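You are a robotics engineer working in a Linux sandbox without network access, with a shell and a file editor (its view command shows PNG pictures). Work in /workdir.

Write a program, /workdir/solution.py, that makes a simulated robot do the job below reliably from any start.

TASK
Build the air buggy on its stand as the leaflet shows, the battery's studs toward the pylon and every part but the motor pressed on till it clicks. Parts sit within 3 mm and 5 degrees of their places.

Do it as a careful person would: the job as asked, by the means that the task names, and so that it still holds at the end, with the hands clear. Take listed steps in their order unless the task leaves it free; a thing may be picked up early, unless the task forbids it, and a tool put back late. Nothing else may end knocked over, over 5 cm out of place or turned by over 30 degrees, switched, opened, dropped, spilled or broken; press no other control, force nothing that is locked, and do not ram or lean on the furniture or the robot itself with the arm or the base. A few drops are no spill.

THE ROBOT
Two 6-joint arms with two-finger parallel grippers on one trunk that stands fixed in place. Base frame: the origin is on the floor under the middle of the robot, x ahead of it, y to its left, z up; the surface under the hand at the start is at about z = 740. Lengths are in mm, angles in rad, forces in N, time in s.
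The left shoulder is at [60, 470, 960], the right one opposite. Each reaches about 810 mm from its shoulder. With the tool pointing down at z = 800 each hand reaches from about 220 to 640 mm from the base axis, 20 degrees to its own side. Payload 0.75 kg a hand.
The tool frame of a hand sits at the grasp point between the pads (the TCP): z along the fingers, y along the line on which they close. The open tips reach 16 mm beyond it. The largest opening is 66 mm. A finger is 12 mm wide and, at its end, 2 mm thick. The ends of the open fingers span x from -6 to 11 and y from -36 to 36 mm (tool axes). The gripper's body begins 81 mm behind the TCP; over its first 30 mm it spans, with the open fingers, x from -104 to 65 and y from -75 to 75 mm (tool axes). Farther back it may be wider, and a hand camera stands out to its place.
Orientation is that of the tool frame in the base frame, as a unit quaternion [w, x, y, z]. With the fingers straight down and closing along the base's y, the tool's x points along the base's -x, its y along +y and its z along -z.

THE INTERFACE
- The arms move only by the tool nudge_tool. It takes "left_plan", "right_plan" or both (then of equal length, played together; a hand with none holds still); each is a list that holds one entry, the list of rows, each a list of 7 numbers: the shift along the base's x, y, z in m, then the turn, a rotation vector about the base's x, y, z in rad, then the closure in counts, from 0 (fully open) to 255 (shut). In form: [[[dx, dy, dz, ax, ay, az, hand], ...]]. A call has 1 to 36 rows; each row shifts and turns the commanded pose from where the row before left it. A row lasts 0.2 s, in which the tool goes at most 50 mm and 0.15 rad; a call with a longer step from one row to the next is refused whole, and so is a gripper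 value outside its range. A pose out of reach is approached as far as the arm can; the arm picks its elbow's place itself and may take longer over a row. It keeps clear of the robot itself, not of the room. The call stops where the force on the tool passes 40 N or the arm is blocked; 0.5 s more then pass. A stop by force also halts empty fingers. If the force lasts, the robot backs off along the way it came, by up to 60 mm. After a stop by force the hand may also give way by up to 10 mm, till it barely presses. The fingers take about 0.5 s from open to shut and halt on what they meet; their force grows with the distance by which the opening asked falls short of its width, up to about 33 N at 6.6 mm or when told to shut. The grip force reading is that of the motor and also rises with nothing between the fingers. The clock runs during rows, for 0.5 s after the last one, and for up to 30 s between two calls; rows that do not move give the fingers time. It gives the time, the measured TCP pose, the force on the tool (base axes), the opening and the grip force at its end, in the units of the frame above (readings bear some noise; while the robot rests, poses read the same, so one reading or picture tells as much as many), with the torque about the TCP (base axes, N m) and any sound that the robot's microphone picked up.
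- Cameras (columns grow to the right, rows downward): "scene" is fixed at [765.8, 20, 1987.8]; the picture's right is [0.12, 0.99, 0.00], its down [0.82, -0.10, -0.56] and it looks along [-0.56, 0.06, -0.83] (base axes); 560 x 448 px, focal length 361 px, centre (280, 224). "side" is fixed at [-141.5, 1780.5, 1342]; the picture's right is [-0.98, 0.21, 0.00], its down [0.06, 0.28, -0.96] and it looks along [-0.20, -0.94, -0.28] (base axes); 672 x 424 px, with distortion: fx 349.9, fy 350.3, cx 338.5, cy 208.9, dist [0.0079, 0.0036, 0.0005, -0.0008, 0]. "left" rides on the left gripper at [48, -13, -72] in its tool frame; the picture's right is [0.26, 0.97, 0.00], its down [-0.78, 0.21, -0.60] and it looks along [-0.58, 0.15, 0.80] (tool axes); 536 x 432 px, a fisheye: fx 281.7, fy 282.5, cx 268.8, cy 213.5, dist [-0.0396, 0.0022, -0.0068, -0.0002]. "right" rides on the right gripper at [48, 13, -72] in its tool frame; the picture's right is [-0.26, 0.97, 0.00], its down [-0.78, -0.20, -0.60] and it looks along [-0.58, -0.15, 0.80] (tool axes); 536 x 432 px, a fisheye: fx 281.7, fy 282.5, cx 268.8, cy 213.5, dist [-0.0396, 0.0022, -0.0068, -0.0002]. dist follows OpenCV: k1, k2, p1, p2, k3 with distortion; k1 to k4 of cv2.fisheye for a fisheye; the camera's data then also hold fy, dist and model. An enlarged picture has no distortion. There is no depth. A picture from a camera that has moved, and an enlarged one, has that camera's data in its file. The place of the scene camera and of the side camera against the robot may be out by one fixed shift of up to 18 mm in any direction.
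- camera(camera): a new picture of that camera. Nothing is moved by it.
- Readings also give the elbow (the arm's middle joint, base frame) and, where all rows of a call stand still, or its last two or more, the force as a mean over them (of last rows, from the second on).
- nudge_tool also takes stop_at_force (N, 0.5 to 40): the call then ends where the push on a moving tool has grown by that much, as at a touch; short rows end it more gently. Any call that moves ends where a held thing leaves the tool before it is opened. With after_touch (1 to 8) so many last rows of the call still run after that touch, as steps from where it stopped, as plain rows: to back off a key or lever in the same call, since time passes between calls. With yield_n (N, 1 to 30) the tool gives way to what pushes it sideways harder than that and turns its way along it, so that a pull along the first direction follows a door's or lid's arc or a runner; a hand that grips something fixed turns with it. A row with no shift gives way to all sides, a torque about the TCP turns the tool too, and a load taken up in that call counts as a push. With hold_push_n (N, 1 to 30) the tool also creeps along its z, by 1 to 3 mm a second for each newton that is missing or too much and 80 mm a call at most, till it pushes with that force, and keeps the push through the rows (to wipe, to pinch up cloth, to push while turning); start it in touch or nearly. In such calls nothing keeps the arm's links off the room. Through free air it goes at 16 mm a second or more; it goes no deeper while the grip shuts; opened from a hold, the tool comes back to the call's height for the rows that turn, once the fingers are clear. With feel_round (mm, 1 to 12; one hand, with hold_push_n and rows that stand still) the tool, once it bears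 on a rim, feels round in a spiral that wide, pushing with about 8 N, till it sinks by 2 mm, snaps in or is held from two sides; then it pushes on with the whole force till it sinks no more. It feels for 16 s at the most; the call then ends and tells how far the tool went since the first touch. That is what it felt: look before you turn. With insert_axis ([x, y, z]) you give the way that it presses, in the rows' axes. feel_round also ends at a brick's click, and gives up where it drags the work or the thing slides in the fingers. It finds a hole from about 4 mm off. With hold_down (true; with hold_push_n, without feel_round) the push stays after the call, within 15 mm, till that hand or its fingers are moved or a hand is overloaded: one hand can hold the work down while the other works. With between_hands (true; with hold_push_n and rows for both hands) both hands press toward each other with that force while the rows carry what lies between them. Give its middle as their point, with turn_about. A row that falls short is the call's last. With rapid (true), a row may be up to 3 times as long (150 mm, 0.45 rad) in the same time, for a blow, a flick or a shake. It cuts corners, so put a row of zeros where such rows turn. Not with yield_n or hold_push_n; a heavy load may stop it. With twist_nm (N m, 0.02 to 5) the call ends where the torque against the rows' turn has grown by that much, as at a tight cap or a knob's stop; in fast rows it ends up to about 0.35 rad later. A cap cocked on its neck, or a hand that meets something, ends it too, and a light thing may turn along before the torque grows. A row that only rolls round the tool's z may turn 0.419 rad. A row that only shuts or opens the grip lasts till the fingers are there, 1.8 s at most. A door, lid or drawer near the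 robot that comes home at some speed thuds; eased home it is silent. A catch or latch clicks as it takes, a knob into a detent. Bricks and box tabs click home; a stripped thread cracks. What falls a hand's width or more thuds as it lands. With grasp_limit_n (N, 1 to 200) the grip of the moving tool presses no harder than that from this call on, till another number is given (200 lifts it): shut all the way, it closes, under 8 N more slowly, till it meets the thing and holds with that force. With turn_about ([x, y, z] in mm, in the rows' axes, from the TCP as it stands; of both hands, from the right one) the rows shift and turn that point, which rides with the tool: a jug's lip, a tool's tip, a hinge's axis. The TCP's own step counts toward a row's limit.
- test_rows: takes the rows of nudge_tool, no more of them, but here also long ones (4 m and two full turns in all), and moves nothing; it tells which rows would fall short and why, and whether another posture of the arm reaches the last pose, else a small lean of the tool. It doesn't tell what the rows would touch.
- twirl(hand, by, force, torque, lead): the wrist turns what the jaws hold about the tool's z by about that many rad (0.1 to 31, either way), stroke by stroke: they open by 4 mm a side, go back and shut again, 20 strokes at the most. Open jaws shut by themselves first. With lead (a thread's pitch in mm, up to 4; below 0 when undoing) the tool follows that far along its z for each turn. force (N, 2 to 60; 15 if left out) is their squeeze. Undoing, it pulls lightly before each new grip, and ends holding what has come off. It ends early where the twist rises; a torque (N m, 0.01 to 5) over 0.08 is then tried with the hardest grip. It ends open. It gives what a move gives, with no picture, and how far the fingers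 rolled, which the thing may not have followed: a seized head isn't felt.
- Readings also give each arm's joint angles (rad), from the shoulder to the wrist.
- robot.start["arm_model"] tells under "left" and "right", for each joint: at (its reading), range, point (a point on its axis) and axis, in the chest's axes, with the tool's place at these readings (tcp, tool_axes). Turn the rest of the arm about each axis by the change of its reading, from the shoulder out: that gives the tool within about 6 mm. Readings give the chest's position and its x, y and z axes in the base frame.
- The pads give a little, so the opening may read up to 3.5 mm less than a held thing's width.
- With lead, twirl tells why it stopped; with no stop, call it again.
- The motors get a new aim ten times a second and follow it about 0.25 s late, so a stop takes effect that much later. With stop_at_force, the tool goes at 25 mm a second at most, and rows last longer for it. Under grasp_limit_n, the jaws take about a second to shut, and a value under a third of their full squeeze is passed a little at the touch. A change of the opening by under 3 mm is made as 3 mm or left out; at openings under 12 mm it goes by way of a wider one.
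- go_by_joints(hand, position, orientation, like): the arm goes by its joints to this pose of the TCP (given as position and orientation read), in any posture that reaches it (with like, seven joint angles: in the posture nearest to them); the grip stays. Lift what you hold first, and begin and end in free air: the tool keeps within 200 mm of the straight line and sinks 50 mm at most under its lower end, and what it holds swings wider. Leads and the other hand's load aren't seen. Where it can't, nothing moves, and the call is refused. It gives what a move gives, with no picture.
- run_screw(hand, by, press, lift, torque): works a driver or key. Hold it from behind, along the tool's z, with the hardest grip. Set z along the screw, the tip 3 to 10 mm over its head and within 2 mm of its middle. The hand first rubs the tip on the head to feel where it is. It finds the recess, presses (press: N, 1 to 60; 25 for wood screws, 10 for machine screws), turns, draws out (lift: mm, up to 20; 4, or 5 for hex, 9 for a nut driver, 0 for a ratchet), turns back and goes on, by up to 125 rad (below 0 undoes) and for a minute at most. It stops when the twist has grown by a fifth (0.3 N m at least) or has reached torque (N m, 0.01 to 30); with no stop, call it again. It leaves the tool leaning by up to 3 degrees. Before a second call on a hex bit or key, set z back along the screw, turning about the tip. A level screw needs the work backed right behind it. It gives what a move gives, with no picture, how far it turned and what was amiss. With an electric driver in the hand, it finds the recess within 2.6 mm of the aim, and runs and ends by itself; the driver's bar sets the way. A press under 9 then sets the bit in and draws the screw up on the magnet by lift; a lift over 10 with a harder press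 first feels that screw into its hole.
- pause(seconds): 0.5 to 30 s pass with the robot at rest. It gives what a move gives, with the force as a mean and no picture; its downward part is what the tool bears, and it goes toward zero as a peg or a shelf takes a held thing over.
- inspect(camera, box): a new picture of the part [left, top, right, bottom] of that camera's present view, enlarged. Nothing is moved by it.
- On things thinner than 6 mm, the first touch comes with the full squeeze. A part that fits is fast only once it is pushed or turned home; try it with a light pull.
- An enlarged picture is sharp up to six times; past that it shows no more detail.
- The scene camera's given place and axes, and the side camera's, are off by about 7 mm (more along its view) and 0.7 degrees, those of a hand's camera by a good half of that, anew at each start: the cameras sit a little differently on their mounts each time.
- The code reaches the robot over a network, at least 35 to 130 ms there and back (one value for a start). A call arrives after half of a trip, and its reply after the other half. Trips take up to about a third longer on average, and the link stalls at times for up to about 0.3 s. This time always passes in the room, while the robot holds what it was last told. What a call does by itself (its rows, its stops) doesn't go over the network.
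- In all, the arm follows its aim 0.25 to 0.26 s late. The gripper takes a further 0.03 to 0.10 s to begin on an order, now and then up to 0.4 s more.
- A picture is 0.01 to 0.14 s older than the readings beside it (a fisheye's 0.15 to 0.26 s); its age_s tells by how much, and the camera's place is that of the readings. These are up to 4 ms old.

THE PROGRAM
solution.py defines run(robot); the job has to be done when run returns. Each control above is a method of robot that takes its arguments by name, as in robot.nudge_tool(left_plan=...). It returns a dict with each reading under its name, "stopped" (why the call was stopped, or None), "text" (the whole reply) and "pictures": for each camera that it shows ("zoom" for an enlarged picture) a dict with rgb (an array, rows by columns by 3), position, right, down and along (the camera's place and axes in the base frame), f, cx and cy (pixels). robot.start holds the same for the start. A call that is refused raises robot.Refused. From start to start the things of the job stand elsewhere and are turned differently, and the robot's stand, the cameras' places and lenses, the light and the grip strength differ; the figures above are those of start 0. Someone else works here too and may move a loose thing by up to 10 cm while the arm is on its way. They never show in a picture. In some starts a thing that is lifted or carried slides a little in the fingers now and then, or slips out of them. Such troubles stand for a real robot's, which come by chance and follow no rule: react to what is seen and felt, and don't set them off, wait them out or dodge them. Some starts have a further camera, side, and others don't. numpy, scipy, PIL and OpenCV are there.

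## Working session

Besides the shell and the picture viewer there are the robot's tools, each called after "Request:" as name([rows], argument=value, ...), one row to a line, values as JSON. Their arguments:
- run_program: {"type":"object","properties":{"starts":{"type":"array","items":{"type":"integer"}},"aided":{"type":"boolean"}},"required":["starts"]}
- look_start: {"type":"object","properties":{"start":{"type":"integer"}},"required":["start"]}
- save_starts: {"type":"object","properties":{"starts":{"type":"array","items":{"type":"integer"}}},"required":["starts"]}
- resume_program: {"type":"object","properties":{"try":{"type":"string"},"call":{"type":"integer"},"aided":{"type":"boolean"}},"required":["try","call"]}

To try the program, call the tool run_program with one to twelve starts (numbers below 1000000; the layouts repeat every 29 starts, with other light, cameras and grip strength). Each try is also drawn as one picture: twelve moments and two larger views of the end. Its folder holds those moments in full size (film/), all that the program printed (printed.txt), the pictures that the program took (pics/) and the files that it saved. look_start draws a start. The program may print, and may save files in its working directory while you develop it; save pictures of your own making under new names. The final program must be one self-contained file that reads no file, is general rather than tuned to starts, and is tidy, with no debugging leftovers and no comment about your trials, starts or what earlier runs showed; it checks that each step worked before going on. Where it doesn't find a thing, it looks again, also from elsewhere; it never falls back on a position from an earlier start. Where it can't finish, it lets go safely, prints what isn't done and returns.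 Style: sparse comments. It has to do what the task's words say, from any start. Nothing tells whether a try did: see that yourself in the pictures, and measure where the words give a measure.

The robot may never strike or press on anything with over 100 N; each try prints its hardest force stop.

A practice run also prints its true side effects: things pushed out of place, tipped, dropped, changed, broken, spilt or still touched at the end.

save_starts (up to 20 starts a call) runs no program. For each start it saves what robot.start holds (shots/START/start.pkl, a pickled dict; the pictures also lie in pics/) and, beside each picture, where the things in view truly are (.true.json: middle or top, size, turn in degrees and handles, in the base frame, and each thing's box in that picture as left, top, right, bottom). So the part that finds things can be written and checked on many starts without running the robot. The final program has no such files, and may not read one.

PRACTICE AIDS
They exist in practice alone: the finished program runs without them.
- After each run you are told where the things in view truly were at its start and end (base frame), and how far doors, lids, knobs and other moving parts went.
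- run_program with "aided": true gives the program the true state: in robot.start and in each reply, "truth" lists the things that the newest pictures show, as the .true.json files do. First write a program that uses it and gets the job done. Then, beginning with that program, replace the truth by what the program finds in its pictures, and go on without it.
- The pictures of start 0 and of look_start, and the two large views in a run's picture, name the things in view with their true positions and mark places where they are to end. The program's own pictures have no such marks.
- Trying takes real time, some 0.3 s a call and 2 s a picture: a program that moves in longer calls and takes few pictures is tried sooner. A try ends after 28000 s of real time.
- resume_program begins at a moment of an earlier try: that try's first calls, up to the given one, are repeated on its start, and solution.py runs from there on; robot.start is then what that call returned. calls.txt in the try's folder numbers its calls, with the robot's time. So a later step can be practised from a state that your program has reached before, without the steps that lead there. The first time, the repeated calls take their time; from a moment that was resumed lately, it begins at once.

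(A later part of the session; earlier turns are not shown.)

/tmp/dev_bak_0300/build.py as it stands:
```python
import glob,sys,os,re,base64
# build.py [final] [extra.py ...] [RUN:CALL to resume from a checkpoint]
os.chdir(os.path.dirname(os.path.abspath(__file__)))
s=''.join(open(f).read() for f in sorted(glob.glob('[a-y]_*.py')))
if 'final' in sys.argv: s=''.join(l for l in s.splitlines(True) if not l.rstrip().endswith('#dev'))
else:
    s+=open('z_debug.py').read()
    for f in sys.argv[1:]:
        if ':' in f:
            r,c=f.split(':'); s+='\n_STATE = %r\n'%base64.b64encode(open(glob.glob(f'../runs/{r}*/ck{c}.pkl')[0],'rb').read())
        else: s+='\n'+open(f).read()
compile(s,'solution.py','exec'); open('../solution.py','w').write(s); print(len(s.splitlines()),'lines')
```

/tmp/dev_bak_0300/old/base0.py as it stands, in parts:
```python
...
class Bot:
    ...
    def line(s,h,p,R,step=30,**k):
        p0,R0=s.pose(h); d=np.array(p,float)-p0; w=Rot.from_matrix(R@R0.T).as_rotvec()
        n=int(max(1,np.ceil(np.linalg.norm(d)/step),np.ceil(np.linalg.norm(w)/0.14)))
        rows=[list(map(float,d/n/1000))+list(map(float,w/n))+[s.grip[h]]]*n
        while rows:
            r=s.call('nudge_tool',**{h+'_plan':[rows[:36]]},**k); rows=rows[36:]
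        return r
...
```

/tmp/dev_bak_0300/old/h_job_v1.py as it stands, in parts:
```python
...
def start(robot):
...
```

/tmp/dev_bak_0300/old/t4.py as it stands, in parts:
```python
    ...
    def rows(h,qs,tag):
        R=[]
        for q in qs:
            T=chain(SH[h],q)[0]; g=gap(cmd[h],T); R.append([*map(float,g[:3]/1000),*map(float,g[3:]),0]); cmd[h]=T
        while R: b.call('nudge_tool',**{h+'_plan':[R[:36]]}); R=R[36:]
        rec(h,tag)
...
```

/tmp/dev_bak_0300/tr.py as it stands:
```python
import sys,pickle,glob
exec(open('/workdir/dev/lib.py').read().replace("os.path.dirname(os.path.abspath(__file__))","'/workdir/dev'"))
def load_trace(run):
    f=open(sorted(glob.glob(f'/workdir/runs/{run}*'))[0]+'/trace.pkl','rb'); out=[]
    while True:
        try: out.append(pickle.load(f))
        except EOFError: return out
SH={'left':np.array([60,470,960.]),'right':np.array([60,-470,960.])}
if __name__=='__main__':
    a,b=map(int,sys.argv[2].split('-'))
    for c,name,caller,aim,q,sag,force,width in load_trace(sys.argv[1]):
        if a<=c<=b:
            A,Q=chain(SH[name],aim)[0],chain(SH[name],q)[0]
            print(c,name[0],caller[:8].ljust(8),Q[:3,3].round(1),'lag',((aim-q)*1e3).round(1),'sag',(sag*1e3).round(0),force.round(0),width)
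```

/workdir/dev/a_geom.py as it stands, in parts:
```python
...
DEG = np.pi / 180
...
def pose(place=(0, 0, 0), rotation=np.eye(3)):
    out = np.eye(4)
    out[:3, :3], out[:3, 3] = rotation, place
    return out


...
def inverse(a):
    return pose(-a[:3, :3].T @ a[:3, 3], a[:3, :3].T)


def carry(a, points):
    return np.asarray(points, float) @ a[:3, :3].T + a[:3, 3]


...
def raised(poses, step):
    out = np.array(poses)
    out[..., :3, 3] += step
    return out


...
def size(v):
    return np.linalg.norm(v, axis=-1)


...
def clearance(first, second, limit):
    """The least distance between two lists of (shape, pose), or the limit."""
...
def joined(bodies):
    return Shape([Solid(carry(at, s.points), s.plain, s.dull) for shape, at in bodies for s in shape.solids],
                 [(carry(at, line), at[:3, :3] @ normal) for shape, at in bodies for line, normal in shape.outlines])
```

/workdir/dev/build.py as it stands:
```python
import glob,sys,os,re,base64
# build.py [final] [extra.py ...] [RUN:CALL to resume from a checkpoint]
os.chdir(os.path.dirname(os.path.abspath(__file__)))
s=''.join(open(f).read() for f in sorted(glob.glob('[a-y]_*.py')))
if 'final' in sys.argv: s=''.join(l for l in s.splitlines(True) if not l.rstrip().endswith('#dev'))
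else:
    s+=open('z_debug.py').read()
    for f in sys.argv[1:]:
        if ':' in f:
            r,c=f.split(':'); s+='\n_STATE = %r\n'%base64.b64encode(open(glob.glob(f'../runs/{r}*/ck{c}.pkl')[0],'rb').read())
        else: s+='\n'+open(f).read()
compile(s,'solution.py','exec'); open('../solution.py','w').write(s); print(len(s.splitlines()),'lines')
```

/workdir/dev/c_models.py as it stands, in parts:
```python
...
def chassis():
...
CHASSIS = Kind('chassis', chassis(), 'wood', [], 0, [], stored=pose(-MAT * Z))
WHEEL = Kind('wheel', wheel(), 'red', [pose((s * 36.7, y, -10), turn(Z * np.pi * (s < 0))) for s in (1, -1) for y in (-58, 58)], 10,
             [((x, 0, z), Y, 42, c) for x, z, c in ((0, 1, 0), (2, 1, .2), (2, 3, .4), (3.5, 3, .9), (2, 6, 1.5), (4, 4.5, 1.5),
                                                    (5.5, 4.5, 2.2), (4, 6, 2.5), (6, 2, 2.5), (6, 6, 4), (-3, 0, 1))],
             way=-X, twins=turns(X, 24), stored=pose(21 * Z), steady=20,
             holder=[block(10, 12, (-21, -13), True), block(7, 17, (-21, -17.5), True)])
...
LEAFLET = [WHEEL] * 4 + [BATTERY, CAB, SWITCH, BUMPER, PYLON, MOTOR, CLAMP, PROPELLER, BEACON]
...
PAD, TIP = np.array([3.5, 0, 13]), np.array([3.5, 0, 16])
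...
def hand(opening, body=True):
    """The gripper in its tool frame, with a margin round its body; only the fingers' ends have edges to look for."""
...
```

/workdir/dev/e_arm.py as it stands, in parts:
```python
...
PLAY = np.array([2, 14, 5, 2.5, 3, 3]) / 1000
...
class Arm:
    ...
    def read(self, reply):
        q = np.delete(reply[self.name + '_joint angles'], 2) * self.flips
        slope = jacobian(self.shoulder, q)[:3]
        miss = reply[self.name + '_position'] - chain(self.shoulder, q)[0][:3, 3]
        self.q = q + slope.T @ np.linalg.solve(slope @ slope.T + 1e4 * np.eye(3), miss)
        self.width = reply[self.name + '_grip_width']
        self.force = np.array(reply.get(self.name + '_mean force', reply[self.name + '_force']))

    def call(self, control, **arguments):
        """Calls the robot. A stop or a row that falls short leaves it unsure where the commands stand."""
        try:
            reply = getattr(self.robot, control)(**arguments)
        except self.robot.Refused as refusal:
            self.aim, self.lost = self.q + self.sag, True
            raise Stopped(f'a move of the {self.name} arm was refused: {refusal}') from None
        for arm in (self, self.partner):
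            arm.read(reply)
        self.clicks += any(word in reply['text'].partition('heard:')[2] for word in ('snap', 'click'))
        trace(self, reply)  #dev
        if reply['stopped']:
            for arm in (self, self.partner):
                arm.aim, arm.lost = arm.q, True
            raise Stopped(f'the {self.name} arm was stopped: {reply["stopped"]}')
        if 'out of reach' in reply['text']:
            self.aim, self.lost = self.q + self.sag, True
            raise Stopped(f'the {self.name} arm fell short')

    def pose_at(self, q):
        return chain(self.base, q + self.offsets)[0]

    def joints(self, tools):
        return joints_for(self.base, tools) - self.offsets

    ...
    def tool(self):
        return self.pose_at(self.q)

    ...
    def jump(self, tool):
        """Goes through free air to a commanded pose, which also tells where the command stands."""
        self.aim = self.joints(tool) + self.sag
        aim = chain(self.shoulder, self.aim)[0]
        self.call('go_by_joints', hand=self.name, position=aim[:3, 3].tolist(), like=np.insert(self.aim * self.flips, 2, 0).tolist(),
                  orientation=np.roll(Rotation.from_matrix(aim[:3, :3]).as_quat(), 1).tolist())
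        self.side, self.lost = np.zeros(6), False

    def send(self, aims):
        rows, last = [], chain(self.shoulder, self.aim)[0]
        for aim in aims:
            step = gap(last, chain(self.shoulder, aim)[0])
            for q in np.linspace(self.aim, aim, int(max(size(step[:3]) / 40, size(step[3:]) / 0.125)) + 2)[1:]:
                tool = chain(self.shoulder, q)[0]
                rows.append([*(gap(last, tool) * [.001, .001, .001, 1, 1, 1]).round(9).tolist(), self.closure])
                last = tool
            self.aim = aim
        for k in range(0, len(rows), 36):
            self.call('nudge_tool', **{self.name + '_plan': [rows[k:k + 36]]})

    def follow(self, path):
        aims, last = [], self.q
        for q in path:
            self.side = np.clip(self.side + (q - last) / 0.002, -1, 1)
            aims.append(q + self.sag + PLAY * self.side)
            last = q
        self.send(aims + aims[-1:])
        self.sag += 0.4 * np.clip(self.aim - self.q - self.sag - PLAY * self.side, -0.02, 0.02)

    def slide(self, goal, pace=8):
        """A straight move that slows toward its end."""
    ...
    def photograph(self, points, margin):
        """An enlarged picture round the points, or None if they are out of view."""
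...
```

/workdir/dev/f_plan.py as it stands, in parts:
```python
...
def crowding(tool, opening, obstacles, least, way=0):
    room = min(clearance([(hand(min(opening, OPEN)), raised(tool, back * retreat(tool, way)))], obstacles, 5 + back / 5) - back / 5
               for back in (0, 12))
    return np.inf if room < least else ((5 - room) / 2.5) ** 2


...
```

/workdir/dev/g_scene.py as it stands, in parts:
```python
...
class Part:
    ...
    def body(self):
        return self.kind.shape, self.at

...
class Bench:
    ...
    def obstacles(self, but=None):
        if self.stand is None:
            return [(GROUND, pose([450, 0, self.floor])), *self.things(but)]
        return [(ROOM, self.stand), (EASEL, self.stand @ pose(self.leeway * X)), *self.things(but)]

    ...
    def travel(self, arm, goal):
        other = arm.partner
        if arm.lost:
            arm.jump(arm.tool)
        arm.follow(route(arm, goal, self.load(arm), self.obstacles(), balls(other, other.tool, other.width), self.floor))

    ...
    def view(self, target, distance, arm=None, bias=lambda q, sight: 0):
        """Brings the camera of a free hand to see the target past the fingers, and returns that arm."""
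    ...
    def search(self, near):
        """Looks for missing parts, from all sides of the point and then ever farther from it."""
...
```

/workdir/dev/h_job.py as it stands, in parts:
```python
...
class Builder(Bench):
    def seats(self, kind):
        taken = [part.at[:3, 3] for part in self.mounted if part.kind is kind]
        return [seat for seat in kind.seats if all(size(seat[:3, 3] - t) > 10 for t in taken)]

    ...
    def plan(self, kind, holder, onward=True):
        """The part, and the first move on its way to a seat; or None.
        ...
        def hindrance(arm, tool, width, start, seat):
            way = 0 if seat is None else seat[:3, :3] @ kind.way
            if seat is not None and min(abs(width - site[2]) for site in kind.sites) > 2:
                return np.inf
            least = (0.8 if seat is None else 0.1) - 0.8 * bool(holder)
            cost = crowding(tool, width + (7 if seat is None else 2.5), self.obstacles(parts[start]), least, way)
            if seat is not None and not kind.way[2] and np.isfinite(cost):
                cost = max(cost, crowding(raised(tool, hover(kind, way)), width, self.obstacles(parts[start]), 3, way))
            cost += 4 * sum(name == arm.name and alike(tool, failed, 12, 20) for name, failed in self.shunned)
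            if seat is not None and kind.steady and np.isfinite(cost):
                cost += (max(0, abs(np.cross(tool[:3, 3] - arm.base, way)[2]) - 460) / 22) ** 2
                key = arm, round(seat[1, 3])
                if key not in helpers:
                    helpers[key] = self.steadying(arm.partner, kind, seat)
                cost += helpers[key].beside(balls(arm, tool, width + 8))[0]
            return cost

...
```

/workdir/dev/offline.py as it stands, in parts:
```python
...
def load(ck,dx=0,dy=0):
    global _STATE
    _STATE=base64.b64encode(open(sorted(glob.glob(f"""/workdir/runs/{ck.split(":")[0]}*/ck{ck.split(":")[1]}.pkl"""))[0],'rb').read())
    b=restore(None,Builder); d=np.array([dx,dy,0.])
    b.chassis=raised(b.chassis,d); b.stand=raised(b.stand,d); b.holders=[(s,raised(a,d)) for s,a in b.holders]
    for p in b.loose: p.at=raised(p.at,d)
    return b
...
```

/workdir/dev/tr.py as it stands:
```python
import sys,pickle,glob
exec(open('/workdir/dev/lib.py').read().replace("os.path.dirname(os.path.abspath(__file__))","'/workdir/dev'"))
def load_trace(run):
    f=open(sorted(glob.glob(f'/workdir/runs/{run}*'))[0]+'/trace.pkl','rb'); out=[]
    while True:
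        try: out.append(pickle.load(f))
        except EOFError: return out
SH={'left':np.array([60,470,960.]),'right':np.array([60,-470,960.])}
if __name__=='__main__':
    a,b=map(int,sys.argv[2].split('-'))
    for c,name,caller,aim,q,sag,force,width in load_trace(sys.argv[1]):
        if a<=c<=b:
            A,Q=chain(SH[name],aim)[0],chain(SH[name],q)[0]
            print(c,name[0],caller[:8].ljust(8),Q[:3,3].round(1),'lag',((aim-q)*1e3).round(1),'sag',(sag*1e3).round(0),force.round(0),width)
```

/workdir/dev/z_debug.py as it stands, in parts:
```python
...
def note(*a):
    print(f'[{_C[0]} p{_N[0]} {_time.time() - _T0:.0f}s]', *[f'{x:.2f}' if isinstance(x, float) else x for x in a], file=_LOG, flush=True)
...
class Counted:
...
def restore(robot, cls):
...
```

```bash
cd /workdir; ./lg2 054_start136 374 484 'chain|hub|try' | cut -c1-130 | awk '!/ in /||NR%3==0' | head -60; python dev/tr.py 054_start136 455-470 | cut -c1-140
```

```text
[374 p165 624s] part wheel 0.81 [-0.1 -0.04 0.34 0.09 -0.29 -0.05]
[374 p165 624s] CHECKPOINT 374 wheel
[374 p165 636s] plan wheel 9.75
[374 p165 636s] do lP0
[380 p166 645s] part wheel 0.72 [0.31 0.2 -0.3 0.13 0.01 0.03]
[392 p166 650s] shut 40.50 42 [0.18 1. 0.36 -0.05 -0.2 0.01]
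[396 p167 653s] part wheel 0.71 [-0.33 -0.9 0.47 -0.07 0.09 0.01]
[396 p167 667s] plan wheel 9.73
[396 p167 667s] do lR4
[399 p169 675s] part wheel 0.72 [-0.01 -0.01 -0.06 0.01 0.02 -0.]
[401 p169 677s] down [0.6 -1.08 0.36 -0.22 -0.17 0.22] [-1.9 2.8 5.]
[402 p169 678s] open 52.60 [48, 52, 56]
[404 p169 696s] plan wheel 4.29
[404 p169 696s] do rP11
[411 p170 706s] part wheel 0.78 [-0. -1.11 -0.09 0.07 -0.46 -0.21]
[418 p170 709s] shut 40.90 42 [-0.03 0.33 0.64 0.16 0.19 -0.3]
[422 p171 713s] part wheel 0.75 [-0.12 -0.17 -0.66 -0.01 0.08 -0.06]
[422 p171 713s] plan wheel 4.60
[422 p171 713s] do rS45
[422 p171 714s] detour right 6 [20. 15. 15. 7.07]
[427 p172 727s] buggy 0.73 [0.09 0.38 -0.03 0. -0.01 -0.74]
[429 p174 729s] part wheel 0.71 [-0.03 -0.05 0. -0.01 0. 0.03]
[443 p174 742s] steady left 30.00 [-2.45 2.04 0.15 0.24 0.52 0.18] [-4. 7.7 28.2]
[445 p175 744s] buggy 0.72 [0.43 0.26 -0.52 0.02 -0.02 -0.71]
[447 p177 746s] part wheel 0.67 [0.02 0.04 -0.02 0. -0.02 0.]
[449 p177 749s] in 11.73 [-0. -0.28 -0.68] [0.15 0.26 0.2] [-3.6 -2.6 1.5]
[452 p177 751s] in 9.50 [-0. -0.13 0.05] [-0.11 0.15 0.04] [-4.1 -2.3 1.8]
[455 p177 754s] in 6.70 [-0. -0. 0.23] [0.22 -0.1 0.04] [-4.5 -3. 1.5]
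[456 p177 756s] bear 4 2.44 [0.02 2.09 -0.62] [0.13 0.22 -0.22] [-5.6 0.2 0.3]
[457 p177 757s] bear 7 1.85 [0.03 2.23 -1.2] [0.16 0.45 -0.71] [-5.5 4.7 -0.1]
[458 p177 758s] bear 10 1.09 [0.03 2.71 -1.28] [0.12 0.44 -1.03] [-8.1 6.6 0.2]
[459 p177 759s] bear 13 -0.14 [0.03 2.58 -1.58] [0.26 0.42 -1.82] [-12. 6.9 -0.8]
[460 p177 761s] bear 16 -0.90 [0.03 2.52 -2.16] [0.05 0.03 -1.72] [-10.9 8.3 0.1]
[461 p177 763s] bear 18 -1.85 [0.03 2.48 -1.65] [-0.04 -0.31 -1.36] [-15.2 6.5 1.1]
[462 p177 764s] bear 20 -2.33 [0.03 2.53 -1.1] [-0.04 -0.88 -0.98] [-18. 4.1 1.2]
[463 p177 765s] bear 22 -2.36 [0.03 2.46 -1.26] [-0.03 -1.08 -0.73] [-18.5 2. 0.8]
[464 p177 767s] bear 25 -2.54 [0.03 2.39 -1.23] [-0.09 -1.32 -0.43] [-18.2 1.5 0.9]
[466 p177 769s] seated 0 -0.76 [0.02 1.92 -1.28] [-0.03 -1.22 -0.39] [2.9 0.7 -3.7]
[470 p177 777s] TROUBLE the wheel did not go home
[475 p177 790s] plan wheel 7.24
[475 p177 790s] do rS15
[479 p177 803s] detour right 6 [20. 15. 15. 6.43]
[484 p179 818s] buggy 0.31 [-8.77 -18.58 6.71 -0.34 0.8 3.65]
[484 p179 818s] TROUBLE the buggy is not where it was
455 r correct  [442.6 -96.  801.9] lag [ -9.   -5.7 -13.1   1.5  10.6   1.3] sag [ -4. -25.  -1.   1.   0.   1.] [-4. -3.  2.] 40.9
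456 r bear     [446.7 -98.3 802.8] lag [-27.5 -12.7  -6.4   4.4   0.9   0.6] sag [ -4. -25.  -1.   1.   0.   1.] [-6.  0.  0.] 40.9
457 r bear     [447.3 -98.5 803.4] lag [-56.7  -7.9 -16.9  -2.4   3.3   7.7] sag [ -4. -25.  -1.   1.   0.   1.] [-6.  5. -0.] 40.9
458 r bear     [448.1 -99.  803.5] lag [-77.1  -8.2 -20.6  -5.8   0.4   9.1] sag [ -4. -25.  -1.   1.   0.   1.] [-8.  7.  0.] 40.9
459 r bear     [449.4 -98.9 803.9] lag [-97.9 -12.  -14.1   9.5 -10.2  -0.3] sag [ -4. -25.  -1.   1.   0.   1.] [-12.   7.  -1.] 40.9
460 r bear     [450.3 -98.8 804.5] lag [-117.6   -9.   -24.6   -4.8   -8.    -1.6] sag [ -4. -25.  -1.   1.   0.   1.] [-11.   8.   0.] 40.9
461 r bear     [451.2 -98.8 804.1] lag [-116.9  -11.   -25.3   -8.6   -6.6   -3.6] sag [ -4. -25.  -1.   1.   0.   1.] [-15.   6.   1.] 40.9
462 r bear     [451.7 -98.7 803.7] lag [-113.3  -14.2  -26.    -1.   -13.1  -14.2] sag [ -4. -25.  -1.   1.   0.   1.] [-18.   4.   1.] 40.9
463 r bear     [451.8 -98.6 803.8] lag [-110.7  -14.9  -29.1    3.7  -16.3  -15.8] sag [ -4. -25.  -1.   1.   0.   1.] [-18.   2.   1.] 40.9
464 r bear     [451.9 -98.5 803.9] lag [-110.8  -16.7  -29.6    3.9  -19.1  -17. ] sag [ -4. -25.  -1.   1.   0.   1.] [-18.   2.   1.] 40.9
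465 r bear     [450.3 -97.9 803.2] lag [-112.4  -16.2  -29.2   10.2  -19.1  -22.8] sag [ -4. -25.  -1.   1.   0.   1.] [-3. -3.  1.] 40.9
466 r bear     [450.2 -98.  803.9] lag [ -2.1 -25.8   2.9   7.   -8.1  -2.9] sag [ -4. -25.  -1.   1.   0.   1.] [ 3.  1. -4.] 40.9
467 r follow   [437.6 -97.  814.8] lag [  5.  -22.9  10.2  -6.1  -3.7  11. ] sag [ -4. -25.  -1.   1.   0.   1.] [ 6.  5. -4.] 40.9
468 l bear     [352.4 -82.1 782.9] lag [ -1.  -21.6  -3.8  -7.    1.6   9.4] sag [ -2. -25.  -8.   2.   2.  -6.] [ 2. -4. -3.] 0.0
469 l follow   [353.8 -85.3 804.7] lag [ -1.1 -26.1  13.6 -13.5  -3.6  13.9] sag [ -2. -25.  -8.   2.   2.  -6.] [ 3. -6. -2.] 0.0
470 l follow   [345.8 -76.5 821.9] lag [ -0.3 -23.7   6.2  -6.4  -5.5  11.9] sag [ -1. -20.  -1.  -3.  -1.   1.] [ 1. -3. -4.] 0.0
```

```bash
cd /workdir; cat sheet.py | head -20; ls runs/054_start133/pics | sed -n '250,262p'
```

```text
import sys,glob
from PIL import Image
# sheet.py run cols size idx...   (idx: n or a-b, or a file name)
d=sorted(glob.glob(f'/workdir/runs/{sys.argv[1]}*'))[0]; cols=int(sys.argv[2]); sz=int(sys.argv[3]); F=[]
for a in sys.argv[4:]:
    if a[0].isdigit() and '.' not in a:
        lo,hi=(a.split('-')*2)[:2]; F+=[f'{d}/f{i:03d}.jpg' for i in range(int(lo),int(hi)+1)]
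    else: F+=sorted(glob.glob(f'{d}/{a}'))
ims=[Image.open(f).convert('RGB') for f in F if glob.glob(f)]; ims=[i.resize((sz,int(sz*i.height/i.width)),Image.LANCZOS) for i in ims]; h=max(i.height for i in ims)
M=Image.new('RGB',(sz*cols,h*((len(ims)+cols-1)//cols)))
for k,i in enumerate(ims): M.paste(i,((k%cols)*sz,(k//cols)*h))
M.save('/workdir/pics/a.png')
490_zoom.png
504_zoom.json
504_zoom.png
506_zoom.json
506_zoom.png
527_zoom.json
527_zoom.png
529_zoom.json
529_zoom.png
536_zoom.json
536_zoom.png
540_zoom.json
540_zoom.png
```

```bash
cd /workdir; python dev/tr.py 054_start136 471-483 | cut -c1-140; python - <<'E'
import glob,re,collections
C=collections.Counter(); rows=[]
for d in sorted(glob.glob('runs/041*')+glob.glob('runs/050*')+glob.glob('runs/053*')+glob.glob('runs/054*')):
    L=open(d+'/log.txt').read().split('\n'); kind=None; act=None
    for i,l in enumerate(L):
        m=re.search(r'CHECKPOINT \d+ (\w+)',l); kind=m[1] if m else kind
        m=re.search(r'\] do (\w+)',l); act=m[1] if m else act
        if 'heard: snap' in l and kind=='wheel' and ' bear ' in L[i+1]:
            f=int(L[i+1].split()[4]); C[f]+=1
            if f>=20: rows.append((d[5:],act,f))
print(sorted(C.items())); print(rows)
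E
grep -a -l "stopped in row.*\(blocked\|limit\)" runs/0[3-5]*/log.txt | tr '\n' ' '
```

```text
471 l bear     [345.9 -76.7 822.2] lag [ -0.  -15.3   0.1  -3.5  -3.8   4.2] sag [  0. -16.  -0.  -4.  -4.   4.] [ 0. -2. -2.] 0.0
472 r bear     [438.3 -97.2 816.2] lag [  0.2 -17.5   0.9  -9.6   1.4  17.4] sag [ -1. -19.   1.  -3.  -0.   6.] [ 3.  2. -3.] 40.9
473 r follow   [437.4 -92.5 836.4] lag [-10.9 -21.5   3.4 -12.3   9.9  16.3] sag [ -1. -19.   1.  -3.  -0.   6.] [ 5.  6. -5.] 40.9
474 r follow   [433.8 -90.  848.4] lag [-23.8 -29.8   9.9 -20.7  15.1  23.2] sag [ -5. -14.   1.  -6.   3.   9.] [ 11.  15. -10.] 40.9
475 r follow   [ 428.2 -100.2  869.5] lag [-36.7 -36.3   9.5  -9.   14.2   7.9] sag [-12. -15.   3. -11.   6.  14.] [  9.  15. -12.] 40.9
476 l travel   [346.5 -77.6 824.7] lag [  0.4 -15.8  -0.1  -7.4  -4.    6.2] sag [  0. -16.  -0.  -4.  -4.   4.] [-0.  0.  1.] 0.0
477 l follow   [ 249.8  385.1 1013.7] lag [ 45.9 -88.8  58.5 -17.4  47.1 -66.7] sag [  0. -16.  -0.  -4.  -4.   4.] [ 3. -2.  1.] 0.0
478 l follow   [ 226.4  401.4 1011.2] lag [ 3.7 -3.6 -3.5 -3.6  2.2 -5.7] sag [  0. -16.  -0.  -4.  -4.   4.] [ 2. -1.  1.] 0.0
479 r travel   [ 445.9 -123.7  876.5] lag [ -1.2 -17.5  -1.4   1.    3.1   5.1] sag [-20. -18.   4.  -9.   8.  10.] [ 2.  0. -1.] 40.9
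480 r follow   [ 425.7 -109.9  864.5] lag [  141.4   147.3  -174.9  -498.7    -0.2 -3147.9] sag [-20. -18.   4.  -9.   8.  10.] [-5. -2.  0.
481 r follow   [ 423.2 -101.7  861.4] lag [  30.   100.6    2.7  -71.5 -119.6 -655.9] sag [-20. -18.   4.  -9.   8.  10.] [-5. -3.  0.] 40.9
482 r follow   [429.5 -98.  809.5] lag [  4.4  -1.1   7.6  -4.3 -10.    8.1] sag [-20. -18.   4.  -9.   8.  10.] [-2. -2. 10.] 40.7
483 r photogra [429.5 -98.  809.5] lag [  4.4  -1.1   7.6  -4.3 -10.    8.1] sag [-12. -17.   3.  -8.   2.  10.] [-2. -3. 11.] 40.7
[(13, 8), (16, 75), (18, 85), (20, 20), (22, 2)]
[('041_start71', 'rS15', 20), ('041_start72', 'lS45', 20), ('041_start73', 'lS45', 20), ('041_start76', 'rS18', 20), ('041_start78', 'lS45', 20), ('050_start81', 'lS45', 20), ('050_start82', 'lS44', 20), ('050_start84', 'lS45', 20), ('050_start86', 'rS0', 20), ('050_start87', 'lS31', 20), ('050_start89', 'rS18', 20), ('053_start113', 'lS45', 20), ('053_start91', 'lS45', 20), ('053_start92', 'rS18', 20), ('053_start95', 'rS15', 22), ('053_start97', 'rS20', 20), ('054_start120', 'lS32', 20), ('054_start124', 'rS15', 20), ('054_start124', 'rS10', 20), ('054_start133', 'rS18', 20), ('054_start133', 'rS18', 22), ('054_start136', 'lS45', 20)]
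runs/030_start8/log.txt runs/034_start44/log.txt runs/041_start71/log.txt runs/050_start84/log.txt runs/054_start120/log.txt runs/054_start136/log.txt 
```

```bash
cd /workdir; for r in 054_start136 041_start71 050_start84 054_start120; do echo == $r; grep -a -m1 -B2 -A2 "stopped in row.*blocked" runs/$r/log.txt | cut -c1-260; done; python sheet.py 054_start136 3 420 176-178; ls runs/054_start136/film
```

```text
== 054_start136
[463 p177 765s] bear 22 -2.36 [ 0.03  2.46 -1.26] [-0.03 -1.08 -0.73] [-18.5   2.    0.8]
[464 p177 767s] bear 25 -2.54 [ 0.03  2.39 -1.23] [-0.09 -1.32 -0.43] [-18.2   1.5   0.9]
[465 p177 768s] TEXT stops so far: 1 | stopped in row 4 (right hand): the arm was blocked (hand on something outside); the commanded pose is now the measured one
[466 p177 769s] seated 0 -0.76 [ 0.02  1.92 -1.28] [-0.03 -1.22 -0.39] [ 2.9  0.7 -3.7]
[470 p177 777s] TROUBLE the wheel did not go home
== 041_start71
[908 p287 1132s] bear 22 -0.12 [-0.49  0.01  5.23] [-0.86  0.68 -0.05] [-5.  27.3  3.3]
[909 p287 1134s] bear 25 -0.80 [-1.73  0.03  5.22] [-0.87  0.78 -0.11] [-8.2 29.   4.2]
[910 p287 1135s] TEXT stops so far: 1 | stopped in row 4 (left hand): the arm was blocked; the commanded pose is now the measured one
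[911 p287 1136s] seated 0 1.01 [-2.73  0.03  4.44] [-0.73  0.91  0.03] [ 0.9  0.2 -5.1]
[915 p287 1141s] TROUBLE the propeller did not go home
== 050_start84
[466 p177 731s] bear 18 -2.12 [ 0.09  2.86 -3.54] [-0.65 -0.48 -2.22] [-19.8   2.8   0.3]
[467 p177 732s] bear 20 -3.11 [ 0.09  3.   -3.84] [-0.65 -0.48 -2.52] [-20.2   4.8   0.9]
[468 p177 733s] TEXT stops so far: 1 | stopped in row 4 (right hand): the arm was blocked; the commanded pose is now the measured one
[469 p177 734s] seated 0 -2.97 [ 0.08  1.95 -4.6 ] [-0.39 -0.54 -1.99] [-2.4 -0.1 -4.1]
[473 p177 741s] TROUBLE the wheel did not go home
== 054_start120
[376 p163 668s] bear 18 -2.02 [ 0.06 -2.46 -1.04] [-0.35  0.15  2.28] [-17.4  -8.2  -0.3]
[377 p163 670s] bear 20 -2.63 [ 0.06 -2.51 -0.62] [-0.32  0.26  2.86] [-19.   -6.9   1.3]
[378 p163 671s] TEXT heard: snap | stops so far: 1 | stopped in row 4 (left hand): the arm was blocked; the commanded pose is now the measured one
[379 p163 673s] seated 1 -2.81 [ 0.03 -1.29 -0.9 ] [-0.32  0.09  3.08] [-0.3 -0.1 -3.8]
[380 p163 675s] open 55.50 [48, 52, 56]
00_0s.png
01_59s.png
02_129s.png
03_196s.png
04_315s.png
05_443s.png
06_674s.png
07_949s.png
08_1176s.png
09_1378s.png
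10_1695s.png
11_1887s.png
```

View /workdir/pics/a.png

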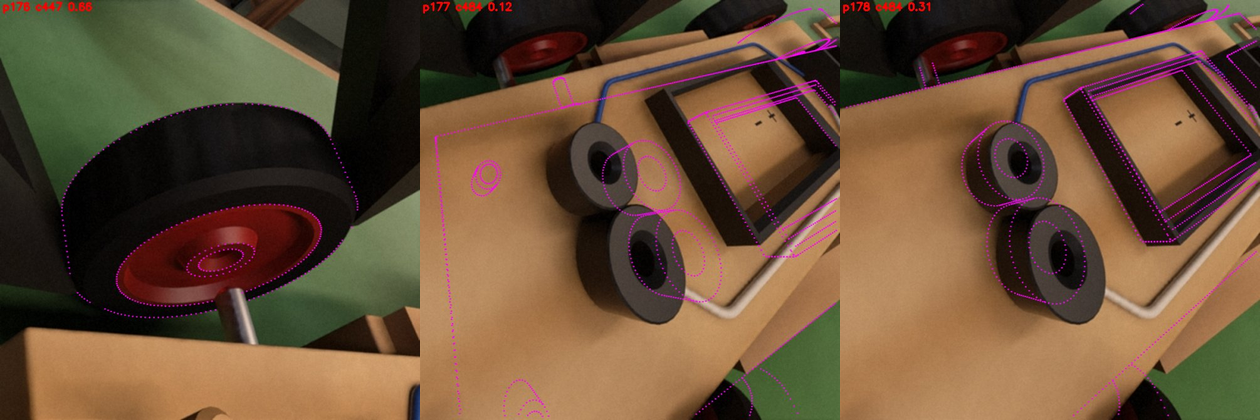

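```bash
cd /workdir; cat > dev/x_stop.txt <<'E'
def run(robot):
    b = restore(Counted(robot), _Builder); left, arm = b.arms
    for a in b.arms: a.read(robot.start); a.aim, a.closure, a.lost = a.q, 255, False
    note(robot.start['text'][-700:])
    def say(n, a): note(n, a.tool[:3, 3], (a.aim - a.q) * 1e3, a.force)
    say('l0', left); say('r0', arm)
    up = left.joints(raised(left.tool, 60 * Z))
    left.send([up] * 4); say('l up', left)
    left.send([up + [0, .04, 0, 0, 0, 0]] * 4); say('l down', left)
    left.send([up] * 4); say('l up', left)
    left.sag = np.zeros(6); left.jump(left.pose_at(up + [0, .04, 0, 0, 0, 0])); left.send([left.aim] * 3); say('l jump down', left)
    left.send([up] * 4); say('l up', left); say('r1', arm)
    left.sag = np.array([0, -.025, -.005, 0, 0, 0])
    b.park = lambda a: None
    target = carry(b.chassis, [-30, -58, -8])
    for k, bias in enumerate((lambda q, s: 100 * (s[:, 0] ** 2 + (s[:, 2] + .8) ** 2), lambda q, s: 100 * ((s[:, 0] + .4) ** 2 + (s[:, 2] + .7) ** 2))):
        if b.view(target, 200, left, bias):
            cv2.imwrite(f's{k}.jpg', np.ascontiguousarray(left.photograph([target], 38).rgb[::-1, ::-1, ::-1]))
    cv2.imwrite('s2.jpg', np.ascontiguousarray(arm.photograph([target], 38).rgb[::-1, ::-1, ::-1]))
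    say('r2', arm)
    arm.sag = np.array([0, -.025, -.001, 0, 0, 0]); arm.jump(arm.tool); say('r jump', arm)
E
cd dev; python build.py 054_start136:374 x_stop.txt
```

```text
2075 lines
```

Request:
resume_program(try="054_start136", call=465)

```text
start 136: the program ran to its end; ended at 965 s after 18 calls; force stops 0; side effects: bug chassis is still touched; bug wheel is still touched; picture: runs/055_start136/film.png
truly, at the start (base frame, mm): buggy motor middle [500.0, -180.0, 780.0], turned 0.0 degrees; buggy wheel middle [385.0, 227.0, 786.0], turned -90.0 degrees; buggy wheel middle [385.0, 151.0, 786.0], turned -90.0 degrees; buggy wheel middle [447.0, 227.0, 786.0], turned -90.0 degrees; buggy wheel middle [447.0, 151.0, 786.0], turned -90.0 degrees; motor pylon middle [570.0, -190.0, 791.0], turned -90.0 degrees; motor clamp middle [500.0, -265.0, 773.0], turned -90.0 degrees; buggy propeller middle [570.0, -270.0, 785.0], turned -90.0 degrees; purple block battery middle [425.0, -195.0, 774.0], turned -90.0 degrees; buggy cab middle [550.0, 190.0, 788.0], turned -90.0 degrees; roof beacon middle [435.0, -275.0, 783.0], turned -90.0 degrees; buggy switch middle [365.0, -190.0, 780.0], turned -90.0 degrees; buggy bumper middle [370.0, -265.0, 772.0], turned 0.0 degrees; buggy chassis middle [480.0, -32.0, 795.0], turned -90.0 degrees; front right axle middle [448.0, -83.0, 787.0], turned to 0.0 degrees (shut 0.0, open 360.0); air buggy board middle [475.0, -25.0, 768.0], turned -90.0 degrees
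truly, at the end (base frame, mm): buggy motor middle [501.0, -181.0, 780.0], turned 0.0 degrees; buggy wheel middle [443.0, -84.0, 787.0], turned -91.0 degrees; buggy wheel middle [519.0, -82.0, 787.0], turned -89.0 degrees; buggy wheel middle [443.0, 32.0, 787.0], turned -89.0 degrees; buggy wheel middle [516.0, 34.0, 787.0], turned -89.0 degrees; motor pylon middle [571.0, -190.0, 791.0], turned -90.0 degrees; motor clamp middle [501.0, -265.0, 773.0], turned -90.0 degrees; buggy propeller middle [571.0, -270.0, 785.0], turned -90.0 degrees; purple block battery middle [426.0, -195.0, 774.0], turned -90.0 degrees; buggy cab middle [550.0, 190.0, 788.0], turned -90.0 degrees; roof beacon middle [436.0, -275.0, 783.0], turned -90.0 degrees; buggy switch middle [366.0, -190.0, 780.0], turned -90.0 degrees; buggy bumper middle [371.0, -265.0, 772.0], turned 0.0 degrees; front right axle middle [450.0, -84.0, 787.0], turned to 2.9 degrees (shut 0.0, open 360.0); buggy chassis middle [481.0, -31.0, 795.0], turned -89.0 degrees; air buggy board middle [476.0, -25.0, 768.0], turned -90.0 degrees
truly, parts that move: front right axle turns from 0 (shut) to 360 (open) degrees: 0 at the start, 0 to 4.9 on the way, 2.9 at the end
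```

```bash
cd /workdir; grep -a -v "^left_\|^right_\|^chest" runs/055_start136/log.txt | cut -c1-170 | tail -12; python sheet.py 055_start136 3 430 s0.jpg s1.jpg s2.jpg
```

```text
stops so far: 1
stopped in row 4 (right hand): the arm was blocked (hand on something outside); the commanded pose is now the measured one
[374 p0 407s] l0 [351.91 -82.15 782.15] [0. 0. 0. 0. 0. 0.] [-0.1 -1.4  0.9]
[374 p0 407s] r0 [442.18 -94.94 797.83] [0. 0. 0. 0. 0. 0.] [-3.  -2.4  0.6]
[375 p0 409s] l up [351.01 -80.19 826.36] [ -0.3  -29.01   7.19   2.25  -3.44   5.15] [ 0.24 -0.27 -2.95]
[376 p0 410s] l down [350.92 -78.91 821.13] [ 0.11  2.37  7.4  -3.68 -4.37  8.15] [-1.57  3.94  0.71]
[377 p0 411s] l up [351.62 -80.09 827.75] [  0.48 -26.87   7.05  -6.59  -4.53  10.15] [ 1.45 -3.22 -2.58]
[379 p0 413s] l jump down [348.45 -76.17 812.31] [ 0.12 -7.98  1.41  5.37 -4.97 -5.85] [ 0.05 -1.3   1.6 ]
[380 p0 414s] l up [348.63 -76.52 816.14] [  0.21 -38.26  -6.89   2.35   3.61  -5.85] [ 3.11 -7.16 -2.48]
[380 p0 414s] r1 [442.06 -94.64 797.75] [-0.87 -0.23  0.54  0.95  0.62  0.  ] [-3.21 -1.83  0.35]
[391 p0 430s] r2 [442.06 -94.66 797.56] [-0.82 -0.89  1.57  2.96 -0.14  0.  ] [-1.77 -0.93  0.4 ]
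[392 p0 431s] r jump [441.96 -94.66 797.56] [ -0.07 -24.92  -1.18   0.04  -0.12  -2.  ] [ 0.3  0.6 -1.8]
```

View /workdir/pics/a.png

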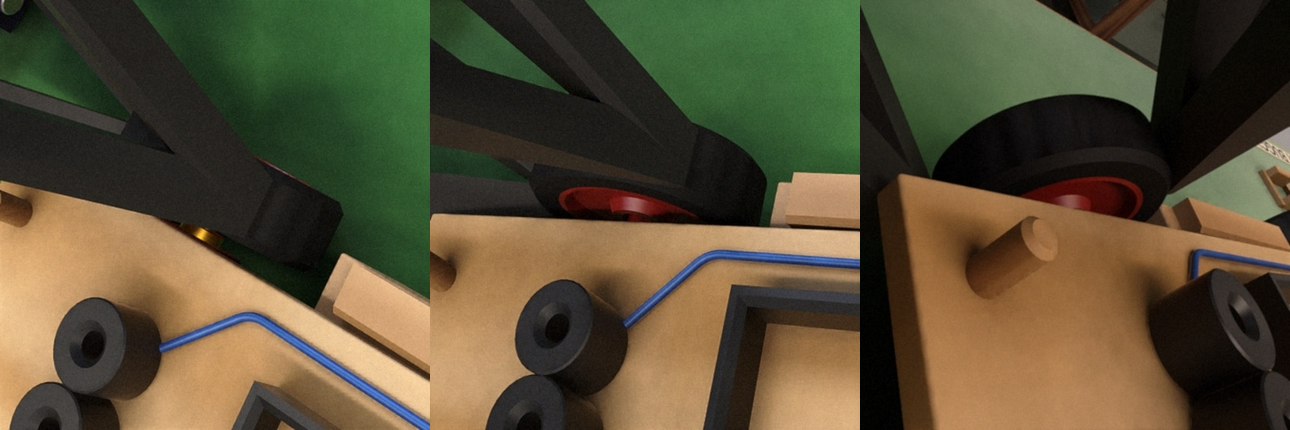

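```bash
cd /workdir
cat > dev/room.py <<'E'
exec(open('/workdir/dev/offline.py').read().split("if __name__")[0])
for dx,dy in eval(sys.argv[1]):
    b=load('053_start94:'+sorted(glob.glob('/workdir/runs/053_start94/ck*.pkl'),key=lambda s:int(s.split('ck')[-1][:-4]))[0].split('ck')[-1][:-4],dx,dy); line=[]
    for kind in LEAFLET[:int(sys.argv[2])]:
        out=[]; note=lambda *a: out.append(a); cost=0; acts=''
        holder=None
        for _ in range(8):
            part,arm,tool,width,place,end=b.plan(kind,holder)
            cost=cost or [o for o in out if o[0]=='plan'][-1][2]
            if not holder:
                b.loose.remove(part); part.at=inverse(tool)@part.at; b.held[arm]=part; holder=arm; arm.width=width-1.3; acts+=arm.name[0]
            elif end=='rest':
                part.at=place; b.loose.append(part); b.held[arm]=None; holder=None
            else:
                t=place@inverse(part.at); seat=min(b.seats(kind),key=lambda s:size((b.chassis@s-place)[:3,3])); way=(b.chassis@seat)[:3,:3]@kind.way
                r=[clearance([(hand(width-1),raised(t,d*way))],b.obstacles(),9) for d in (0,2)]
                line.append(f'{kind.name[:2]} {acts}{np.arccos(-t[2,2])/DEG:.0f} x{carry(inverse(part.at),PAD)[0]:.0f} c{cost:.0f} r{r[0]:.1f}/{r[1]:.1f}')
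                b.held[arm]=None; part.at=seat; b.mounted.append(part); b.buggy=joined([(CHASSIS.shape, pose())] + [p.body() for p in b.mounted]); break
    print((dx,dy),' | '.join(line),flush=True)
E
cd dev; (timeout 560 python room.py '[(50,-50),(0,0),(0,50),(50,0)]' 4 > /tmp/r1.txt 2>&1 &  timeout 560 python room.py '[(100,-150),(50,-150),(0,-150),(0,-100),(0,-50)]' 4 > /tmp/r2.txt 2>&1; wait); cat /tmp/r1.txt /tmp/r2.txt
```

```text
(50, -50) wh l45 x-0 c1 r3.8/2.2 | wh l30 x2 c2 r1.3/1.3 | wh r15 x2 c5 r2.4/1.0 | wh lr45 x-0 c10 r-0.9/-0.9
(0, 0) wh l32 x2 c0 r4.7/2.8 | wh l46 x3 c3 r5.3/5.3 | wh l52 x2 c7 r4.5/3.1 | wh lr31 x2 c8 r3.9/2.7
(0, 50) wh l32 x2 c1 r4.7/2.8 | wh l33 x2 c2 r4.5/3.0 | wh l45 x-0 c2 r3.8/2.2 | wh l20 x2 c7 r1.2/-0.1
(50, 0) wh l45 x-0 c1 r3.8/2.2 | wh l30 x2 c2 r1.3/1.3 | wh l40 x4 c7 r3.4/3.1 | wh lr30 x5 c9 r3.6/1.7
(100, -150) wh r15 x3 c4 r3.1/1.3 | wh r10 x2 c6 r1.8/0.0 | wh r20 x2 c8 r3.4/3.1 | wh lr30 x4 c12 r0.4/-1.0
(50, -150) wh r18 x2 c2 r4.7/2.8 | wh r15 x4 c4 r3.8/2.2 | wh r18 x2 c7 r4.8/2.9 | wh r10 x2 c9 r2.2/1.2
(0, -150) wh r18 x2 c2 r4.7/2.8 | wh r18 x2 c4 r4.8/2.9 | wh r45 x-0 c5 r-0.9/-0.9 | wh r10 x2 c6 r2.2/1.2
(0, -100) wh r18 x2 c1 r4.7/2.8 | wh l45 x2 c1 r5.6/4.3 | wh l18 x2 c2 r4.8/2.9 | wh r0 x2 c9 r2.9/1.3
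(0, -50) wh l32 x2 c0 r4.7/2.8 | wh l18 x2 c2 r4.8/2.9 | wh r18 x5 c5 r2.6/0.6 | wh lr18 x2 c10 r4.7/2.8
```

```bash
cd /workdir; python - <<'E'
import glob,re
from PIL import Image
F=sorted(f for f in glob.glob('runs/054_start133/pics/*_zoom.png') if 786<=int(f.split('/')[-1].split('_')[0])<=826)
print([f.split('/')[-1][:3] for f in F])
E
python sheet.py 054_start133 4 330 pics/788_zoom.png pics/81[0-9]_zoom.png pics/82[0-2]_zoom.png
```

```text
['789', '791', '797', '808', '811', '813', '816', '818']
```

View /workdir/pics/a.png

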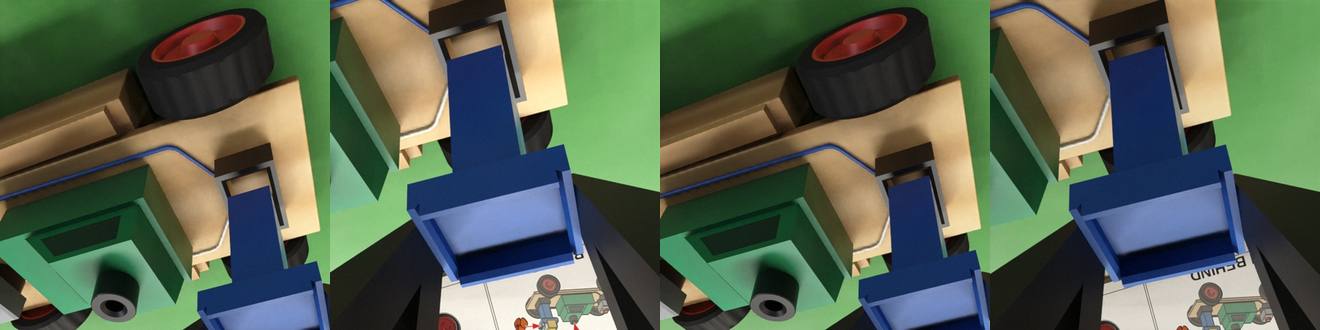

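```bash
cd /workdir; ./ed <<'E'
sub('h_job.py',
("""            if seat is not None and not kind.way[2] and np.isfinite(cost):
""","""            if seat is not None and np.isfinite(cost):
                pressed = raised(tool, 1.5 * way * (kind is WHEEL))
                cost = max(cost, crowding(pressed, width - 1, self.obstacles(parts[start]), least, way))
            if seat is not None and not kind.way[2] and np.isfinite(cost):
"""))
sub('e_arm.py',
("""            self.call('nudge_tool', **{self.name + '_plan': [rows[k:k + 36]]})
""","""            try:
                self.call('nudge_tool', **{self.name + '_plan': [rows[k:k + 36]]})
            except Stopped:
                for arm in (self, self.partner):
                    with contextlib.suppress(Stopped):
                        arm.regain()
                raise
"""),
("""    def send(self, aims):
""","""    def regain(self):
        if self.lost:
            self.jump(self.tool)

    def send(self, aims):
"""),
("""                arm.aim, arm.lost = arm.q, True
""","""                arm.aim, arm.lost = arm.q + arm.sag / 2, True
"""),
("""        self.sag += 0.4 * np.clip(self.aim - self.q - self.sag - PLAY * self.side, -0.02, 0.02)
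""","""        self.sag += 0.4 * np.clip(self.aim - self.q - self.sag - PLAY * self.side, -0.02, 0.02)
        self.sag[0] = np.clip(self.sag[0], -0.006, 0.006)
"""))
sub('g_scene.py',
("""        if arm.lost:
            arm.jump(arm.tool)
""","""        arm.regain()
"""))
E
cd dev; (timeout 1500 python room.py '[(50,-50),(0,0),(0,50),(50,0)]' 13 > /tmp/r1.txt 2>&1 &  timeout 1500 python room.py '[(100,-150),(0,-150),(50,-150),(0,-100),(0,-50)]' 13 > /tmp/r2.txt 2>&1 &) ; cd ..; python - <<'E'
import glob
F=sorted(int(f.split('/')[-1].split('_')[0]) for f in glob.glob('runs/054_start133/pics/*_zoom.png'))
print([f for f in F if 825<f<900])
E
grep -a -n "left the tool" runs/054_start133/calls.txt | cut -c1-100; sed -n 798,801p runs/054_start133/calls.txt | cut -c1-100
```

```text
2064 lines
[834, 836, 841, 862, 866, 870, 874, 878, 882, 884, 886, 888, 890, 894, 898]
798 1416.9 s nudge_tool
799 1418.3 s nudge_tool
800 1421.4 s nudge_tool
801 1422.4 s nudge_tool
```

```bash
cd /workdir; python sheet.py 054_start133 4 340 pics/841_zoom.png pics/866_zoom.png pics/870_zoom.png pics/874_zoom.png
```

```text
(no output)
```

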